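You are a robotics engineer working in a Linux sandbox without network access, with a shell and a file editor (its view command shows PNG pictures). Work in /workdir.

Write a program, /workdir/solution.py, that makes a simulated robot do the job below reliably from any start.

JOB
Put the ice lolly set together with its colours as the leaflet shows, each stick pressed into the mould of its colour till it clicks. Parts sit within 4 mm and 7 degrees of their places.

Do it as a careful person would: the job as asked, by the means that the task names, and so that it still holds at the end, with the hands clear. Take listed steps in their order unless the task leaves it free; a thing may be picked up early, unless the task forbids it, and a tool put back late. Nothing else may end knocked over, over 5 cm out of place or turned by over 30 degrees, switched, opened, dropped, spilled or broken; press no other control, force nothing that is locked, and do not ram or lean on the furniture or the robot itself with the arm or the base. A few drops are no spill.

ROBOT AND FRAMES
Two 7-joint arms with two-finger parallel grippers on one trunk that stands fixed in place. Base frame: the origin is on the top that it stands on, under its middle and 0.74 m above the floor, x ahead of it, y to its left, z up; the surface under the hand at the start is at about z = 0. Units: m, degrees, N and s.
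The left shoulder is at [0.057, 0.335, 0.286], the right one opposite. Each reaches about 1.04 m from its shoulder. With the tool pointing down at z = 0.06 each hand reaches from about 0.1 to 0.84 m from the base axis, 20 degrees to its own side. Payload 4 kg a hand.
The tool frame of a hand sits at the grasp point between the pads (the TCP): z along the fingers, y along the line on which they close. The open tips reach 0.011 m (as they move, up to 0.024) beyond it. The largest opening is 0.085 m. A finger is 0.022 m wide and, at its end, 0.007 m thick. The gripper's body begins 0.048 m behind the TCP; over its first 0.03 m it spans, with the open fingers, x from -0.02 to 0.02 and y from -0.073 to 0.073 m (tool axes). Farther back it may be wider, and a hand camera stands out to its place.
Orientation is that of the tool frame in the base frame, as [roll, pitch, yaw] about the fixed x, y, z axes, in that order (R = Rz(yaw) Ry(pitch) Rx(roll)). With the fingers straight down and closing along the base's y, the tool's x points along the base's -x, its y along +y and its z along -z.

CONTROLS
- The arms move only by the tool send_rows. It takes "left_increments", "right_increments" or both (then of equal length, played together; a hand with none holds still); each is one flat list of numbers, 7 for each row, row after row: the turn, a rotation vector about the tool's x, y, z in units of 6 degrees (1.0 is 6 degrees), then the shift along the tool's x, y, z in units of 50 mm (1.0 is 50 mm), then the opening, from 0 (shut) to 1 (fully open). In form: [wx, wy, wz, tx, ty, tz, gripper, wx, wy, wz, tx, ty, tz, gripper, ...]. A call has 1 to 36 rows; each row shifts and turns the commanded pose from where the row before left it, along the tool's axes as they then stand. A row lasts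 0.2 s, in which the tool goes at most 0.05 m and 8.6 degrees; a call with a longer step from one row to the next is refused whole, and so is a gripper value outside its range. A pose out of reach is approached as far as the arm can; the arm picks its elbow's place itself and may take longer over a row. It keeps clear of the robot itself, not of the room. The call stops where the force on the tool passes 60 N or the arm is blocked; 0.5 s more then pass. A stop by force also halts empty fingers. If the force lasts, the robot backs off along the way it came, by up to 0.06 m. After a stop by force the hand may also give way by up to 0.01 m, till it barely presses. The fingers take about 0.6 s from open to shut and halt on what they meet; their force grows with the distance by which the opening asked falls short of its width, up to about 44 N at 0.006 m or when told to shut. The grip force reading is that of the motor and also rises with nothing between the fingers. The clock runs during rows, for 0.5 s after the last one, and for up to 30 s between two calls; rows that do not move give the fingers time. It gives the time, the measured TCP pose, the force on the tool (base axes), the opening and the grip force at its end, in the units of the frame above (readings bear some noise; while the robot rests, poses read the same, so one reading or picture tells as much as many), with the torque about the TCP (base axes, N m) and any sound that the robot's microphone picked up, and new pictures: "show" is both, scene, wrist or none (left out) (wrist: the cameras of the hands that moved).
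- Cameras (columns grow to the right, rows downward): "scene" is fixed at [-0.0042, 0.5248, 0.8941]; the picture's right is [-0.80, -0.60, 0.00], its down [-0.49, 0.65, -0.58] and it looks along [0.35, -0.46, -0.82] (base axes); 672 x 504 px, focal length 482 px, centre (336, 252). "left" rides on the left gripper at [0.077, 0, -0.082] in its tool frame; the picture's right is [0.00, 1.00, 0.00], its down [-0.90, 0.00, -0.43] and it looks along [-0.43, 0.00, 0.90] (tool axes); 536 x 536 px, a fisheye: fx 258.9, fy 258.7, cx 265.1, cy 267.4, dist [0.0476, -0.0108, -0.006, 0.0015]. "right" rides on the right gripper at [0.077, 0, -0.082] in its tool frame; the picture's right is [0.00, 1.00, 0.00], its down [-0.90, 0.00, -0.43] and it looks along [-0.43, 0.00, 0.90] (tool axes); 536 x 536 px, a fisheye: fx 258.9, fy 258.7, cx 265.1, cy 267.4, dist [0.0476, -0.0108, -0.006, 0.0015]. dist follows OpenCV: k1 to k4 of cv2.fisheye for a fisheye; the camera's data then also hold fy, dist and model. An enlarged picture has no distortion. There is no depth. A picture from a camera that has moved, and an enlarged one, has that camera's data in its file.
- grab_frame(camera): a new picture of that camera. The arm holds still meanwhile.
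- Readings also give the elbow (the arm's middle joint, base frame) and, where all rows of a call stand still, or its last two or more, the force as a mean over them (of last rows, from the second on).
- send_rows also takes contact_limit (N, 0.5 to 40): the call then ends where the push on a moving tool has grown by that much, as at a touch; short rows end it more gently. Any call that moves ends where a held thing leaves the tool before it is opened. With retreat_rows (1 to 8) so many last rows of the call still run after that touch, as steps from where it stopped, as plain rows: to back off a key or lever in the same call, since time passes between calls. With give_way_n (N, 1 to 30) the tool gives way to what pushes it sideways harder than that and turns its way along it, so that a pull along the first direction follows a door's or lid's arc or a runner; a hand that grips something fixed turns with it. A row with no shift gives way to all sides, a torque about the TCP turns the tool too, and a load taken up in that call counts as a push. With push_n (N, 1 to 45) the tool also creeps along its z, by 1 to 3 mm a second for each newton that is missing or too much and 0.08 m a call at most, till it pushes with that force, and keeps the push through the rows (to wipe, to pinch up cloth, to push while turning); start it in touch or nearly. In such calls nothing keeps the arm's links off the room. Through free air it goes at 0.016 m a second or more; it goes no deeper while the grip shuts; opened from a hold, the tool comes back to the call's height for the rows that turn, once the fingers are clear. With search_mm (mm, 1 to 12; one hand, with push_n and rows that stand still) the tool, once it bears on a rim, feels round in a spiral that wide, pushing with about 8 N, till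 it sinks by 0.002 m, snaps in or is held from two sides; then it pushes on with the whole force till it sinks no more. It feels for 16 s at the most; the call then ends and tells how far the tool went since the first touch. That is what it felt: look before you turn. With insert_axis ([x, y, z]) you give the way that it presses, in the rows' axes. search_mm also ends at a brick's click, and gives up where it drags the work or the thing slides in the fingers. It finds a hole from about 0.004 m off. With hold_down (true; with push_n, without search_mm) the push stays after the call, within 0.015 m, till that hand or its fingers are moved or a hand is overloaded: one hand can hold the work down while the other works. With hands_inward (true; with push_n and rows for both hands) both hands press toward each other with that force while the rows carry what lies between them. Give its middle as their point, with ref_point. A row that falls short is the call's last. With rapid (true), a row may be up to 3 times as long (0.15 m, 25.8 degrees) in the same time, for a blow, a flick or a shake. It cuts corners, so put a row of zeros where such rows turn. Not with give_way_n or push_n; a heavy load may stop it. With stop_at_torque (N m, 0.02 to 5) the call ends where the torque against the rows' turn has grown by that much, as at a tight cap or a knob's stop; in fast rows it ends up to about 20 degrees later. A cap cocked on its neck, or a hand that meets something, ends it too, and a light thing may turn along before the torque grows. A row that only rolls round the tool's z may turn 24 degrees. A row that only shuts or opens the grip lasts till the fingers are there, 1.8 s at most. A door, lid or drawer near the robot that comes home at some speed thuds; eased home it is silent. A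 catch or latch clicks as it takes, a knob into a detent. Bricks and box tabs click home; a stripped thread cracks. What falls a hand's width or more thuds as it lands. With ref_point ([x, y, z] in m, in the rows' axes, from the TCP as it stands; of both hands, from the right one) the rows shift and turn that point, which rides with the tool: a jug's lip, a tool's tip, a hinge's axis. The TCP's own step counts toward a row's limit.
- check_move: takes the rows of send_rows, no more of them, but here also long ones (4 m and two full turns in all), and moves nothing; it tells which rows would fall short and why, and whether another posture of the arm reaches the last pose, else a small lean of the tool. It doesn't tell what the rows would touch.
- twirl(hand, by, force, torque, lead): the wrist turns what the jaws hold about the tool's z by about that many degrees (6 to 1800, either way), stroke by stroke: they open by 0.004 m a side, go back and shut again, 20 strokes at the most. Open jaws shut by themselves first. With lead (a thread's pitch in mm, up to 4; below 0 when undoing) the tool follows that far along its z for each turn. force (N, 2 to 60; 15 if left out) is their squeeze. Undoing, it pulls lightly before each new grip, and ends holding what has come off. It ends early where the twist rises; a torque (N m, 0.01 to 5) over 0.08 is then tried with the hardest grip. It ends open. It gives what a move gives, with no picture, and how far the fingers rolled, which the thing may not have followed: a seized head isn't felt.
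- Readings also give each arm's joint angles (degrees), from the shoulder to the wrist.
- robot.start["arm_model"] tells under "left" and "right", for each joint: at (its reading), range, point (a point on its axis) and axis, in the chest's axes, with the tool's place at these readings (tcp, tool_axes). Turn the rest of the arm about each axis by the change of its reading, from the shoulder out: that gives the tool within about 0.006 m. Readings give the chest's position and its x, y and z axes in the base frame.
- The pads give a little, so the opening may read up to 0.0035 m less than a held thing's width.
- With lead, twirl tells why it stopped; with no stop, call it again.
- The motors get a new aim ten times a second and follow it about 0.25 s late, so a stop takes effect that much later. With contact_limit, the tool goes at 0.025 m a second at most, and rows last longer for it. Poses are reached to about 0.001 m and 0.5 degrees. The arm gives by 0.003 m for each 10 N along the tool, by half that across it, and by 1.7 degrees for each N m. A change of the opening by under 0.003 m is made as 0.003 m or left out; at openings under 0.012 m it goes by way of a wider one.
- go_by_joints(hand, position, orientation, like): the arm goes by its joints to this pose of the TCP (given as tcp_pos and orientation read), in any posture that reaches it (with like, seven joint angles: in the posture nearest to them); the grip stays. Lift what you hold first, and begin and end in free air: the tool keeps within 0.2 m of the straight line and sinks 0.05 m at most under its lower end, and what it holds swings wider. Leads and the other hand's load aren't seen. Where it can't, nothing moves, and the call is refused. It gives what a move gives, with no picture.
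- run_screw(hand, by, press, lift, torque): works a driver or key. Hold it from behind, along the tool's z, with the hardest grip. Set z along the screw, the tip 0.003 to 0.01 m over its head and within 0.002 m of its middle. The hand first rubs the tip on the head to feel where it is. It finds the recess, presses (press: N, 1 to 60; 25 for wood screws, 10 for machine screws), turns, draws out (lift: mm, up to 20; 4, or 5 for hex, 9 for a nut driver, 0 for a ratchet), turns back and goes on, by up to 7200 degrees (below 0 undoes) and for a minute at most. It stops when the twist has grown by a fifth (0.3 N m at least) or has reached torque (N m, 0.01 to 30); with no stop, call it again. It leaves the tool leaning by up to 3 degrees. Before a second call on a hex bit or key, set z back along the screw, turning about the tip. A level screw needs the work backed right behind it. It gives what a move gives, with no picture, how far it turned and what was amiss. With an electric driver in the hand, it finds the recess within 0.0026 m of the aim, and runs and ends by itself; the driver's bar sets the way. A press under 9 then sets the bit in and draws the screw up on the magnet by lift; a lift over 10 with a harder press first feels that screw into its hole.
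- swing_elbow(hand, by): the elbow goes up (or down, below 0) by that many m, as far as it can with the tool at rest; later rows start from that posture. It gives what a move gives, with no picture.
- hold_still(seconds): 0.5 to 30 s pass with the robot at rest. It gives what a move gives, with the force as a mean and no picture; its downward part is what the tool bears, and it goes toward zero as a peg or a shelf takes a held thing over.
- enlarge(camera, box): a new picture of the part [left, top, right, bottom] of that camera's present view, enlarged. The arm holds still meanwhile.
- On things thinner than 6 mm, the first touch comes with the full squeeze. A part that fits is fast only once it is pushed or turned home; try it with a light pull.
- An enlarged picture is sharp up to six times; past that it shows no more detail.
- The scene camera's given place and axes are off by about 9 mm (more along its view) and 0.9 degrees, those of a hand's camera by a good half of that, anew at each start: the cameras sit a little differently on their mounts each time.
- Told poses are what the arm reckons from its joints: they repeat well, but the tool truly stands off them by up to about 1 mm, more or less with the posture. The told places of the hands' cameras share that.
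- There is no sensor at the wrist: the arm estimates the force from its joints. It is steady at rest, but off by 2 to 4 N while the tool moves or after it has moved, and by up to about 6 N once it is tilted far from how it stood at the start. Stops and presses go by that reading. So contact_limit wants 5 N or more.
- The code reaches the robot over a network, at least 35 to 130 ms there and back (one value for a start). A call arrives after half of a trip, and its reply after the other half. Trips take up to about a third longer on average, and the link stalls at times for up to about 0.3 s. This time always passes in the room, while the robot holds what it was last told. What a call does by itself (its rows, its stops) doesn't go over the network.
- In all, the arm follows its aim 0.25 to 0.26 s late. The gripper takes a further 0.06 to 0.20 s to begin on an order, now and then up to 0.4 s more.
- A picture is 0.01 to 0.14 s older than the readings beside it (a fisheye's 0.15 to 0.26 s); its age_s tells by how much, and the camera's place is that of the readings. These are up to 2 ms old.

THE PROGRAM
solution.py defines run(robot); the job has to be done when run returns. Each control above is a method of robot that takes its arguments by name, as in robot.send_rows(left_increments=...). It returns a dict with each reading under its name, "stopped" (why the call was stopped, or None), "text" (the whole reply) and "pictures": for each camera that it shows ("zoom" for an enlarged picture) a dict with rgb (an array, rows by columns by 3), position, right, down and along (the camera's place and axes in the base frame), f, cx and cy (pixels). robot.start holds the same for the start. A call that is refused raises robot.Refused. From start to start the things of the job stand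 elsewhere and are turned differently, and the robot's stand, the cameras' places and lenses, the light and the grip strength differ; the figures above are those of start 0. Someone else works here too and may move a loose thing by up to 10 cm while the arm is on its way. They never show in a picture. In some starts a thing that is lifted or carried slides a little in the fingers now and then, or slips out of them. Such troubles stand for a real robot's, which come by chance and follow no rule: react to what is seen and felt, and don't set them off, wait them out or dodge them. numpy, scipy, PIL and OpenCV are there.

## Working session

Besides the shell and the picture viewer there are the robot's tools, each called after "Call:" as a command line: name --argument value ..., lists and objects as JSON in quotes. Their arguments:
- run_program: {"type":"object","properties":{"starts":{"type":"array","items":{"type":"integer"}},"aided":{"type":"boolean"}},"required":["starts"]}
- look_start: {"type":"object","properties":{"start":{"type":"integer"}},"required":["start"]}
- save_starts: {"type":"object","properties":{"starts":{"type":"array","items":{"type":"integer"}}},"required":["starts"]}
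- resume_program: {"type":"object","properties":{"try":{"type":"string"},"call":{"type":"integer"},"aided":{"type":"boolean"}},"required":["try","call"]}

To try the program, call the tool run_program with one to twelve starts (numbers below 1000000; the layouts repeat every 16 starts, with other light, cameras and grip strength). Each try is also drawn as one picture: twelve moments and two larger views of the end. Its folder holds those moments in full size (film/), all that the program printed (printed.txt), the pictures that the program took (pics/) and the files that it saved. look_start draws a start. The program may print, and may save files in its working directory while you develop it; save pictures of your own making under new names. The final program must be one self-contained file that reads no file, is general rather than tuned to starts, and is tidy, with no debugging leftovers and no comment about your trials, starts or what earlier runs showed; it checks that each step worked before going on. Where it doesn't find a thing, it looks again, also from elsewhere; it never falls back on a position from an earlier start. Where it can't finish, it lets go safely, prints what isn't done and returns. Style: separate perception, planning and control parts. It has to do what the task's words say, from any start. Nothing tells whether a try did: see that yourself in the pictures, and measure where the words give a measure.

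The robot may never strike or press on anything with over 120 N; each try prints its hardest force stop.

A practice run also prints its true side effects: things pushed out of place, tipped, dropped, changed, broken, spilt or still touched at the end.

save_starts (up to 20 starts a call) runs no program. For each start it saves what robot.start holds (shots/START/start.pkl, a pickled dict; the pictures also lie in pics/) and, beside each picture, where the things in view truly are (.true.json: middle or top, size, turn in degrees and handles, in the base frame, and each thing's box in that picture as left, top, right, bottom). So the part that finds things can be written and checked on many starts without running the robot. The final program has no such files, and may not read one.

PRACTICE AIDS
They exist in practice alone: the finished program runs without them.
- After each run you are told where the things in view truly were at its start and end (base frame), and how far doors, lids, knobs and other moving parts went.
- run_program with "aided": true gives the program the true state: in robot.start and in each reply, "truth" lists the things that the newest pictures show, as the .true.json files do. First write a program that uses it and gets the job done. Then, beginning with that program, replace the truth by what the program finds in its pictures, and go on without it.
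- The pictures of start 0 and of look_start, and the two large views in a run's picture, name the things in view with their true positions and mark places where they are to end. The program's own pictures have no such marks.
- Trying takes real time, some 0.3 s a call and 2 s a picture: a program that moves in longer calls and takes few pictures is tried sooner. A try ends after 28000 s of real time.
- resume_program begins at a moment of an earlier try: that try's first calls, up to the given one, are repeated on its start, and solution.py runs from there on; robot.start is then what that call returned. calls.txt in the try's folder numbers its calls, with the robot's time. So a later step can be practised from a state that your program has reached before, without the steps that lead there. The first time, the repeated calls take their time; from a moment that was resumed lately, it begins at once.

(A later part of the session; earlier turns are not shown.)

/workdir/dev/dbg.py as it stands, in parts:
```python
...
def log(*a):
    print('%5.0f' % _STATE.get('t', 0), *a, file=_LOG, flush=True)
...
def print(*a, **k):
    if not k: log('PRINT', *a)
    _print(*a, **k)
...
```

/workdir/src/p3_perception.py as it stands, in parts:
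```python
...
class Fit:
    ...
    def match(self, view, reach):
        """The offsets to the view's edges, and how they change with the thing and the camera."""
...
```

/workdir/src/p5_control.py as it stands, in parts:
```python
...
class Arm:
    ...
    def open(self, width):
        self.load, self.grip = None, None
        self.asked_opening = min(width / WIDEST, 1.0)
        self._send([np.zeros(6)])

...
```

```bash
cd /workdir; sed -n '366,400p;445,475p;530,580p' runs/026_start60/log.txt | grep -v "seated [a-z]* stick" | cut -c1-165
```

```text
 1164    held purple stick v227 q0.66 f0.86 n47 (500.1 -12.7 125.5|49.8 -12.7 8.7) shift [-1.8  0.3  3.8 -0.7 -1.3  1.5 -0.1] 
 1164    held purple stick v229 q0.86 f1.00 n135 (499.2 -7.3 123.4|50.7 -13.0 6.6) shift [ 4.4  0.5 -3.6  4.5  0.8  1.3  0.1] 
 1168    held purple stick v231 q0.74 f0.69 n310 (499.0 -8.1 124.0|50.2 -12.5 6.9) shift [-0.7 -0.4  0.5  0.  -0.5 -0.5 -0.2] 0.7s
 1172    #743 send r {'contact_limit': 6.0} [497.7 -32.7 144.3] F [-1.1 -3.7 -0.1] w33.9 
 1175    held purple stick v233 q0.76 f0.95 n96 (500.2 -7.8 123.6|50.7 -13.1 5.9) shift [-0.5 -0.6  0.6 -0.3 -1.2  0.1  0. ] 
 1175 PLAN #748 purple stick ('1.0', None, None, 'right p0 lean1 pen0') 0.1s
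 1188    held purple stick v235 q0.78 f0.94 n95 (378.0 -183.9 204.5|-0.0 -0.1 128.2) shift [ 0.6  0.4 -0.1  0.1  0.1 -0.1  0.2] 
 1188    seated purple mould v235 q0.52 f0.79 n100 (376.8 -181.2 5.0|-0.2 -0.6 -51.8) shift [-1.8  3.2 -0.  -0.6 -0.2  0.  -0.3] 
 1188    refit rack v235 q0.44 f0.50 n84 (363.3 -108.4 50.7|0.0 -0.0 -52.4) shift [-0.2  3.1  0.  -0.  -0.  -0.6  0.3] 
 1188    seated purple mould v235 q0.52 f0.79 n100 (376.8 -181.2 5.0|-0.2 -0.6 -51.8) shift [-1.8  3.2 -0.  -0.6 -0.2  0.  -0.3] 
 1192    held purple stick v237 q0.82 f0.98 n94 (376.8 -179.8 154.7|0.0 0.0 128.3) shift [-0.1 -0.2  0.2  0.   0.1 -0.2 -0. ] 
 1192    seated purple mould v237 q0.41 f0.67 n92 (376.8 -181.6 4.9|-0.4 -0.3 -52.0) shift [-1.5  2.8 -0.1 -0.5  0.1 -0.2 -0. ] 
 1192    refit rack v237 q0.50 f0.53 n114 (364.7 -110.9 50.7|0.0 0.0 -51.7) shift [ 1.2  0.7  0.   0.  -0.   0.1 -0.1] 
 1192    seated purple mould v237 q0.41 f0.67 n92 (376.8 -181.6 4.9|-0.4 -0.3 -52.0) shift [-1.5  2.8 -0.1 -0.5  0.1 -0.2 -0. ] 
 1192    refit rack v237 q0.50 f0.53 n114 (364.7 -110.9 50.7|0.0 0.0 -51.7) shift [ 1.2  0.7  0.   0.  -0.   0.1 -0.1] 
 1192 PRINT Trying again: the rack is not where it was.
 1192 LOCATE rack
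 1192  look_at [ 360. -120.    0.]
 1204    best rack v239 q0.76 f0.82 n469 (363.2 -110.3 50.5|-0.0 0.0 128.1) shift [-6.2  1.3 -0.2  0.  -0.   1.2  0.1] 
 1204 PLAN #763 purple stick ('1.0', None, None, 'right p0 lean1 pen0') 0.1s
 1212    held purple stick v241 q0.79 f0.93 n95 (377.6 -182.8 205.2|0.1 -0.2 128.1) shift [ 0.2  0.3 -0.2  0.1 -0.1  0.1  0.2] 
 1212    seated purple mould v241 q0.52 f0.79 n104 (377.0 -180.7 4.8|0.3 -0.3 -51.5) shift [-1.4  2.  -0.2 -0.  -0.4  0.4 -0.3] 
 1212    refit rack v241 q0.61 f0.74 n125 (363.0 -109.4 50.7|0.0 0.0 -51.5) shift [-0.2  0.9  0.   0.  -0.   0.4  0.1] 
 1212    seated purple mould v241 q0.51 f0.78 n104 (377.0 -180.7 4.8|0.2 -0.3 -51.4) shift [-1.6  0.9 -0.2 -0.1 -0.3  0.1 -0.3] 
 1216    held purple stick v243 q0.81 f0.98 n94 (376.7 -180.6 154.0|-0.1 0.3 128.3) shift [-0.4 -0.2  0.6 -0.   0.1 -0.2 -0. ] 
 1216    seated purple mould v243 q0.50 f0.71 n89 (376.9 -181.0 4.8|-0.0 -0.1 -52.3) shift [-1.4  0.7 -0.2 -0.1 -0.1 -0.8 -0.1] 
 1216    refit rack v243 q0.53 f0.53 n180 (368.1 -115.9 50.9|0.0 -0.0 -52.0) shift [ 5.1 -6.5  0.2 -0.  -0.  -0.5  0.3] 
 1216    seated purple mould v243 q0.22 f0.62 n106 (382.4 -186.8 4.8|0.5 -0.0 -52.2) shift [-0.8  1.1 -0.2  0.3 -0.5 -0.2 -0.1] 
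 1216    refit rack v243 q0.54 f0.49 n173 (368.2 -115.8 50.8|-0.0 -0.0 -52.1) shift [ 0.1  0.   0.1 -0.  -0.  -0.1  0.3] 
 1218   insert (382.3 -188.0 149.6|-0.0 -0.2 128.3) goal (382.6 -188.2 85.0|0.0 0.0 127.9)
 1225    #776 send r {'contact_limit': 6.0} [ 382.3 -188.9  120.5] F [-0.3  1.8  0.4] w12.0 row 7 : 
 1227    #777 send r {'contact_limit': 25} [ 382.8 -188.2  119.1] F [-0.3  0.9 -1.5] w12.0 row 8 : 
 1230    #778 send r {'contact_limit': 38} [ 383.5 -188.2  117.9] F [0.8 0.4 2. ] w12.0 row 11 : 
 1236    #784 send r {'contact_limit': 6.0} [ 382.7 -188.6  118.1] F [0.  1.7 0.3] w12.0 row 7 : 
 1238    #785 send r {'contact_limit': 25} [ 382.8 -188.2  117.9] F [0.1 0.8 1.6] w12.0 row 7 : 
 1404    #903 send r {'contact_limit': 25} [ 378.7 -191.5  118.9] F [0.2 0.4 2. ] w12.0 row 7 : 
 1407    #904 send r {'contact_limit': 38} [ 378.6 -191.4  118.8] F [0.  1.3 3. ] w12.0 row 10 : 
 1413    #910 send r {'contact_limit': 6.0} [ 386.9 -185.3  119. ] F [-0.1  0.9  1. ] w12.0 row 7 : 
 1416    #911 send r {'contact_limit': 25} [ 387.9 -185.1  118.1] F [-1.1  2.2  1.2] w12.0 row 8 : 
 1418    #912 send r {'contact_limit': 38} [ 390.4 -185.   117.9] F [-1.   2.1  2.9] w12.0 row 10 : 
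 1419   inserted False [ 7.3  4.2 16.8]
 1422 PRINT Trying again: the purple stick did not go home.
 1422 PLAN #914 purple stick ('0.8', None, None, 'right p0 lean1 pen0') 0.1s
 1423    held purple stick v245 q0.80 f0.93 n98 (382.8 -188.5 208.1|0.1 1.0 127.6) shift [-0.4 -0.2 -2.7 -0.1  1.2  0.2  0.2] 
 1423    seated purple mould v245 q0.40 f0.75 n112 (382.9 -185.7 5.0|-0.2 -0.2 -51.5) shift [ 0.2  2.8  0.  -0.3 -0.   0.7 -0.3] 
 1423    refit rack v245 q0.48 f0.24 n125 (368.8 -115.8 50.7|-0.0 0.0 -52.7) shift [ 0.7  0.   0.  -0.   0.  -0.6  0.1] 
 1423    seated purple mould v245 q0.40 f0.75 n112 (382.9 -185.7 5.0|-0.2 -0.2 -51.5) shift [ 0.2  2.8  0.  -0.3 -0.   0.7 -0.3] 
 1423    refit rack v245 q0.48 f0.24 n125 (368.8 -115.8 50.7|-0.0 0.0 -52.7) shift [ 0.7  0.   0.  -0.   0.  -0.6  0.1] 
 1423 PRINT Trying again: the rack is not where it was.
 1433    #920 send r {'contact_limit': 6.0} [219.9  99.2  83.9] F [-0.8  1.9 -0.3] w12.0 row 23 : 
 1436 LOCATE rack
 1436  look_at [ 360. -120.    0.]
 1443    best rack v247 q0.82 f0.89 n432 (365.2 -109.1 50.8|-0.0 0.1 128.5) shift [ 3.  -5.3  0.1 -0.1 -0.  -1.5 -0. ] 
 1443 LOCATE purple stick
 1443    best purple stick v247 q0.59 f0.92 n34 (221.8 97.9 56.0|-0.0 0.0 171.5) shift [-1.8 -2.  -0.   0.  -0.  18.3 -0.1] 1.5s
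 1443  look_at [221.8  97.9  68. ]
 1449    best purple stick v249 q0.87 f0.95 n162 (221.1 99.2 53.3|-0.2 0.4 -179.8) shift [-0.1 -0.1 -2.3  0.2 -0.4 -0.  -0.4] 0.5s
 1449 PLAN #931 purple stick ('1.0', 'right p0 lean0 pen0', None, 'right p0 lean0 pen0') 0.3s
 1453    refit purple stick v251 q0.81 f1.00 n137 (220.4 99.3 52.4|0.4 0.6 -179.8) shift [-0.7  0.2 -3.2 -0.6 -0.1  0.   0.1] 
 1458    refit purple stick v253 q0.82 f0.81 n306 (220.5 99.2 53.4|0.3 1.0 -179.7) shift [-0.  -0.1 -2.2  0.1 -0.5  0.1 -0.1] 
 1462    #944 send r {'contact_limit': 6.0} [220.   98.8  87.9] F [-0.3  1.9  0.2] w34.4 
 1465 PLAN #946 purple stick ('0.9', None, None, 'right p0 lean0 pen0') 0.1s
 1470    held purple stick v255 q0.77 f0.93 n94 (379.8 -181.0 203.4|-0.1 -1.1 128.8) shift [-0.3  0.2  1.7  0.  -1.   0.   0.2] 
 1470    seated purple mould v255 q0.57 f0.82 n123 (380.2 -181.8 4.7|-0.1 -0.3 -51.2) shift [-0.4 -0.2 -0.3 -0.3 -0.1  0.3 -0.2] 
 1470    refit rack v255 q0.82 f0.94 n151 (365.3 -109.3 50.7|0.0 0.0 -51.3) shift [ 0.1 -0.2  0.   0.   0.   0.2  0.1] 
 1470    seated purple mould v255 q0.52 f0.78 n123 (380.7 -181.8 4.8|0.2 -0.5 -51.1) shift [-0.6 -0.1 -0.2 -0.3 -0.4  0.2 -0.2] 
 1653    #1075 send r {'contact_limit': 6.0} [ 381.4 -190.9  119.2] F [1.6 3.3 0.4] w12.0 row 7 : 
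 1655    #1076 send r {'contact_limit': 25} [ 382.2 -191.4  119.1] F [0.  4.  2.5] w12.0 row 7 : 
 1658    #1077 send r {'contact_limit': 38} [ 382.4 -191.3  118.9] F [0.4 3.1 2.9] w12.0 row 10 : 
 1664    #1083 send r {'contact_limit': 6.0} [ 390.  -184.2  118.3] F [-0.7  3.1  0.9] w12.0 row 7 : 
 1667    #1084 send r {'contact_limit': 25} [ 390.9 -184.2  118.2] F [-0.2  2.8  0.4] w12.0 row 8 : 
 1669    #1085 send r {'contact_limit': 38} [ 391.3 -183.4  118.1] F [-0.7  1.6  1.4] w12.0 row 10 : 
 1670   inserted False [ 4.1  3.4 17.3]
 1673 PRINT Trying again: the purple stick did not go home.
 1673 PLAN #1087 purple stick ('0.7', None, None, 'right p0 lean1 pen0') 0.2s
 1673 PLAN #1087 purple stick ('3.1', None, 'left p2 lean53 pen0', 'left p2 lean1 pen0') 9.2s
 1717    held purple stick v259 q0.80 f1.00 n98 (500.6 -10.5 127.4|52.7 -0.2 0.2) shift [-1.5 -0.4 -4.  -0.3  0.9  0.1 -0. ] 0.5s
 1717    held purple stick v261 q0.88 f0.98 n148 (498.1 -17.3 129.0|51.6 -0.7 0.6) shift [ 2.5 -2.4 -1.2  1.  -7.  -0.7  0.2] 0.5s
 1721    held purple stick v263 q0.91 f0.96 n283 (498.2 -16.8 129.1|51.8 -0.3 0.3) shift [-0.1  0.3  0.2 -0.2 -0.1  0.4  0.1] 1.1s
 1725    #1100 send l {'contact_limit': 6.0} [498.1  23.4 115.8] F [-1.   2.7  0.6] w32.8 
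 1729    held purple stick v265 q0.71 f1.00 n48 (497.9 -15.7 129.5|52.3 -0.2 -0.4) shift [ 0.1  0.1  3.5  0.7  0.5  0.3 -0.1] 0.5s
 1729 PLAN #1105 purple stick ('0.3', None, None, 'left p2 lean1 pen0') 9.6s
 1773    held purple stick v267 q0.68 f1.00 n47 (500.5 -41.0 137.2|106.2 -0.5 -44.9) shift [-0.2  0.9 -2.  -3.6  0.3  0.   0. ] 0.6s
 1781    #1112 send l {'contact_limit': 6.0} [524.  -14.4  34.8] F [-0.2  0.5  3. ] w10.9 
 1783  look_at [ 370.3 -115.3    5. ]
 1797    refit rack v270 q0.87 f0.96 n758 (367.7 -110.0 50.7|0.0 -0.0 -51.2) shift [-2.6  5.3  0.   0.  -0.   0.3 -0. ] 
 1797    seated purple mould v270 q0.67 f0.89 n230 (384.7 -181.4 3.7|1.9 0.8 -50.6) shift [ 0.4 -1.2 -1.3  1.8 -1.   0.6 -0.4] 
 1797    seated purple mould v270 q0.70 f0.93 n225 (387.1 -177.8 4.0|4.9 1.8 -51.2) shift [ 1.  -0.3 -1.2  4.5 -2.7 -0.1 -0.5] 
 1797 PLAN #1125 purple stick ('4.0', 'left p2 lean1 pen0', 'right p0 lean52 pen0', 'right p0 lean0 pen0') 0.8s
 1804    refit purple stick v272 q0.87 f0.96 n187 (500.3 -41.3 12.1|105.1 0.1 -44.4) shift [ 0.4 -1.4 -3.2 -0.6  0.6  0.6  0.3] 
 1807    refit purple stick v274 q0.81 f0.76 n369 (501.4 -40.0 14.8|106.0 0.0 -44.4) shift [ 1.1  1.4 -0.7 -0.   0.   0.  -0.4] 
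 1811    #1136 send l {'contact_limit': 6.0} [525.2 -16.2  40.3] F [-1.4 -0.8  2.6] w33.3 
 1814 PLAN #1138 purple stick ('3.8', None, 'right p0 lean53 pen0', 'right p0 lean0 pen0') 0.2s
 1827    held purple stick v276 q0.70 f1.00 n47 (500.7 -13.9 121.9|53.9 -0.5 0.7) shift [-1.3  0.4  1.1 -0.8  1.5  0.  -0. ] 0.6s
 1827    held purple stick v278 q0.84 f0.98 n135 (498.8 -3.8 123.1|49.5 -0.8 0.3) shift [ 7.2 -1.5 -1.   0.1  2.6  0.6  0. ] 
 1831    held purple stick v280 q0.74 f0.63 n308 (498.4 -4.6 123.6|49.9 -0.8 0.3) shift [-1.  -0.4  0.2 -0.   0.3 -0.  -0.2] 1.1s
 1836    #1153 send r {'contact_limit': 6.0} [497.7 -29.2 143.8] F [ 0.4 -1.4 -0.3] w33.9 
 1840    held purple stick v282 q0.80 f0.99 n93 (497.7 -4.7 122.9|50.0 -0.6 0.9) shift [-0.5  0.7  0.4  0.2 -0.5 -0.3  0.1] 0.5s
 1840 PLAN #1158 purple stick ('0.9', None, None, 'right p0 lean1 pen0') 0.2s
 1853    held purple stick v284 q0.75 f0.94 n95 (383.6 -182.8 204.4|0.2 -0.3 128.5) shift [-1.  -0.1  0.2  0.   0.2  0.1  0. ] 0.6s
 1853    seated purple mould v284 q0.44 f0.76 n109 (384.7 -183.0 4.8|0.3 0.1 -50.3) shift [ 1.3 -1.1 -0.2  0.3 -0.1  0.9 -0.2] 
 1853    refit rack v284 q0.83 f0.85 n226 (366.8 -110.2 50.6|0.0 -0.0 -51.0) shift [-0.9 -0.2 -0.1 -0.  -0.   0.2  0.7] 
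 1853    seated purple mould v284 q0.44 f0.76 n110 (384.8 -182.9 4.8|0.3 0.2 -50.4) shift [ 1.9 -1.  -0.2  0.3 -0.1  0.6 -0.2] 
 1858    held purple stick v286 q0.76 f0.98 n92 (384.8 -182.5 154.7|-0.1 -0.4 128.9) shift [ 0.2  0.3  0.3 -0.2  0.   0.   0. ] 0.6s
 1858    seated purple mould v286 q0.50 f0.73 n90 (384.4 -182.5 5.1|0.1 0.2 -50.6) shift [ 1.7 -0.4  0.1  0.2  0.1  0.3 -0.2] 
 1858    refit rack v286 q0.84 f0.87 n199 (367.4 -109.7 50.6|0.0 -0.0 -50.9) shift [ 0.6  0.6 -0.1  0.  -0.   0.1  0.3] 
 1858    seated purple mould v286 q0.48 f0.73 n90 (384.5 -182.4 5.1|0.1 0.2 -50.6) shift [ 1.  -1.   0.1  0.2  0.   0.3 -0.2] 
```

```bash
cd /workdir; python - <<'E'
import re,glob,math
for f in sorted(glob.glob('runs/02[56]_*/log.txt')):
    o=[]
    for l in open(f):
        m=re.match(r' *(\d+) +refit rack v(\d+) q([\d.]+) f([\d.]+) n(\d+) \(\S+ \S+ ([\d.-]+)\|.*shift \[ *(\S+) +(\S+)',l)
        if m and float(m[6])>45 and float(m[3])>.5 and float(m[4])>.35 and math.hypot(float(m[7]),float(m[8]))>4.5: o.append('v%s q%s f%s n%s d%.0f'%(m[2],m[3],m[4],m[5],math.hypot(float(m[7]),float(m[8]))))
    if o: print(f.split('/')[1],'; '.join(o))
E
sed -n '345,362p;425,436p' runs/026_start68/log.txt | cut -c1-165; sed -n 475,482p runs/026_start60/log.txt | cut -c1-165
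```

```text
025_start52 v235 q0.71 f0.70 n760 d5
025_start53 v152 q0.56 f0.57 n306 d8; v156 q0.62 f0.63 n370 d10
025_start55 v172 q0.60 f0.62 n392 d5; v186 q0.72 f0.66 n241 d5
025_start56 v136 q0.66 f0.65 n432 d6; v215 q0.87 f0.94 n645 d5
025_start57 v258 q0.71 f0.83 n144 d5
026_start60 v199 q0.78 f0.81 n250 d5; v243 q0.53 f0.53 n180 d8; v257 q0.57 f0.60 n175 d8; v270 q0.87 f0.96 n758 d6
026_start62 v67 q0.92 f0.94 n365 d5
026_start63 v57 q0.84 f0.85 n518 d5; v87 q0.85 f0.92 n308 d5
026_start65 v199 q0.80 f0.86 n749 d5
026_start66 v173 q0.60 f0.57 n386 d5
026_start68 v233 q0.56 f0.46 n186 d6; v252 q0.73 f0.77 n661 d8; v270 q0.65 f0.60 n311 d5
 1057   insert (238.7 -113.6 149.7|0.1 -0.1 177.3) goal (238.6 -112.8 85.0|0.0 0.0 177.1)
 1064    #723 send l {'contact_limit': 6.0} [ 238.5 -114.1  114.9] F [-0.1  3.9  1.1] w11.9 
 1067    #724 send l {'contact_limit': 25} [ 238.5 -114.4  113.3] F [-0.8  2.4  1.3] w11.9 row 9 :  heard: snap
 1067   inserted True [-0.3 -1.1 -4.4]
 1070    refit rack v219 q0.78 f0.79 n377 (307.0 -85.6 50.5|0.0 -0.1 -2.5) shift [ 0.7 -1.3 -0.2  0.  -0.1  0.4  0.6] 
 1070    seated green stick v219 q0.74 f0.87 n140 (239.2 -113.5 81.4|0.3 -0.1 -2.9) shift [-0.5  2.1 -3.6  0.3 -0.1 -0.4 -0.4] 
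 1070    seated green stick v219 q0.78 f0.98 n136 (238.4 -113.4 79.9|0.3 -0.1 -3.1) shift [-1.3  2.2 -5.1  0.3 -0.1 -0.5  0. ] 
 1070 PLAN #728 purple stick ('4.5', 'left p2 lean16 pen0', 'right p0 lean45 pen0', 'right p0 lean0 pen0') 0.4s
 1076    refit purple stick v221 q0.88 f0.96 n193 (765.3 238.1 10.0|104.9 0.3 -48.8) shift [ 1.3  0.2 -5.3 -0.5  1.   0.3  0.2] 
 1080    refit purple stick v223 q0.76 f0.72 n362 (766.5 238.8 14.8|106.1 -0.0 -49.0) shift [ 1.3  0.8 -0.8  0.  -0.1 -0.2 -1. ] 
 1084    #741 send l {'contact_limit': 6.0} [789.8 259.3  39.7] F [ 0.5  0.9 -0.1] w32.9 
 1088 PLAN #743 purple stick ('3.8', None, 'right p0 lean45 pen0', 'right p0 lean0 pen0') 0.2s
 1099    held purple stick v225 q0.66 f0.76 n75 (503.4 -247.2 126.2|46.2 -0.6 3.0) shift [-0.9  1.3  3.8 -2.8  1.4 -1.8 -0.1] 
 1099    held purple stick v227 q0.88 f0.99 n152 (499.3 -246.8 122.7|47.8 -0.2 -0.2) shift [ 2.4 -2.1  1.1  5.6  1.6  2.   0. ] 
 1105    held purple stick v229 q0.86 f0.80 n336 (499.6 -247.5 123.5|47.8 -0.5 -0.6) shift [-1.1  0.5 -0.2  0.   0.1  0.4 -0.4] 0.8s
 1109    #759 send r {'contact_limit': 6.0} [ 499.4 -271.3  145.6] F [ 2.7 -0.6 -1.4] w34.3 
 1112    held purple stick v231 q0.81 f0.97 n104 (498.9 -247.1 122.9|48.0 0.2 -0.1) shift [-0.3  0.3  0.7  0.1 -0.8  0.2 -0. ] 
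 1112 PLAN #764 purple stick ('0.9', None, None, 'right p0 lean1 pen0') 0.1s
 1331    #914 send r {'contact_limit': 25} [ 379.3 -126.8  119.3] F [2.2 1.  0.9] w11.9 row 8 : 
 1334    #915 send r {'contact_limit': 38} [ 378.7 -126.9  119.1] F [2.4 1.1 3.9] w11.9 row 11 : 
 1335   inserted False [-1.1 -5.  16.9]
 1337 PRINT Trying again: the purple stick did not go home.
 1337 PLAN #917 purple stick ('0.6', None, None, 'right p0 lean1 pen0') 0.1s
 1338    held purple stick v237 q0.82 f0.98 n104 (377.4 -121.7 205.2|0.0 0.0 -2.4) shift [-0.1 -0.  -0.3 -0.1 -0.  -0.1 -0.1] 
 1338    seated purple mould v237 q0.35 f0.38 n136 (375.3 -119.8 5.2|-0.1 -0.2 -1.7) shift [-2.8  2.5  0.2 -0.2 -0.2  0.9 -0.1] 
 1338    refit rack v237 q0.57 f0.54 n138 (315.3 -86.2 50.9|0.0 -0.0 -2.1) shift [ 1.7  0.   0.2  0.  -0.   0.5  0.5] 
 1338    seated purple mould v237 q0.27 f0.35 n135 (377.6 -119.6 5.3|0.1 -0.3 -1.5) shift [-2.7  1.9  0.3  0.1 -0.3  0.6 -0.1] 
 1338    refit rack v237 q0.55 f0.58 n146 (315.1 -85.8 50.9|0.0 -0.0 -2.1) shift [-0.1  0.4  0.2  0.  -0.  -0.   0.8] 
 1343    held purple stick v239 q0.82 f0.97 n107 (380.4 -120.7 154.9|0.2 0.0 -2.1) shift [ 0.2 -0.1  0.3  0.2 -0.   0.2  0. ] 
 1343    seated purple mould v239 q0.32 f0.49 n110 (381.2 -120.1 4.6|-0.1 0.3 -1.9) shift [ 1.7  1.2 -0.4 -0.1  0.3  0.3 -0.1] 
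 1470    seated purple mould v255 q0.52 f0.78 n123 (380.7 -181.8 4.8|0.2 -0.5 -51.1) shift [-0.6 -0.1 -0.2 -0.3 -0.4  0.2 -0.2] 
 1473    held purple stick v257 q0.80 f0.97 n94 (380.2 -181.6 155.3|-0.1 0.0 128.2) shift [ 0.1 -0.1  0.   0.1 -0.   0.   0.2] 
 1473    seated purple mould v257 q0.51 f0.73 n85 (380.1 -181.1 4.8|-0.0 -0.1 -51.4) shift [-0.7  0.5 -0.2 -0.1 -0.  -0.1  0. ] 
 1473    refit rack v257 q0.57 f0.60 n175 (370.5 -115.4 50.7|-0.0 0.0 -51.3) shift [ 5.2 -6.  -0.   0.   0.  -0.   0.1] 
 1473    seated purple mould v257 q0.22 f0.61 n100 (385.9 -187.1 4.7|0.4 -0.3 -51.0) shift [-0.7  0.4 -0.3  0.  -0.6  0.3  0.1] 
 1473    refit rack v257 q0.57 f0.57 n167 (370.3 -115.3 50.8|0.0 -0.0 -51.5) shift [-0.2  0.1  0.1 -0.  -0.  -0.2  0.3] 
 1475   insert (386.0 -187.7 150.3|-0.2 0.0 128.8) goal (385.6 -187.5 85.0|0.0 0.0 128.5)
 1482    #959 send r {'contact_limit': 6.0} [ 386.9 -187.5  121.4] F [-0.8  2.1  0.4] w12.0 row 8 : 
```

```bash
cd /workdir; ls; wc -l src/*.py; ls runs | tail -15; cat dev/build.py
```

```text
bak
dev
log.txt
pics
runs
shots
solution.py
src
start0
view
views.pkl
   176 src/p1_geometry.py
   220 src/p2_models.py
   644 src/p3_perception.py
    75 src/p4a_kin.py
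   404 src/p4b_plan.py
   153 src/p5_control.py
   463 src/p6_job.py
  2135 total
025_start57
025_start58
025_start59
026_start48
026_start58
026_start60
026_start61
026_start62
026_start63
026_start64
026_start65
026_start66
026_start67
026_start68
026_start74
import glob,sys
s=''.join(open(f).read() for f in sorted(glob.glob('/workdir/src/p*.py')))
for extra in sys.argv[1:]: s+='\n\n'+open(f'/workdir/dev/{extra}.py').read()
open('/workdir/solution.py','w').write(s)
compile(s,'solution.py','exec');print(len(s.splitlines()),'lines')
```

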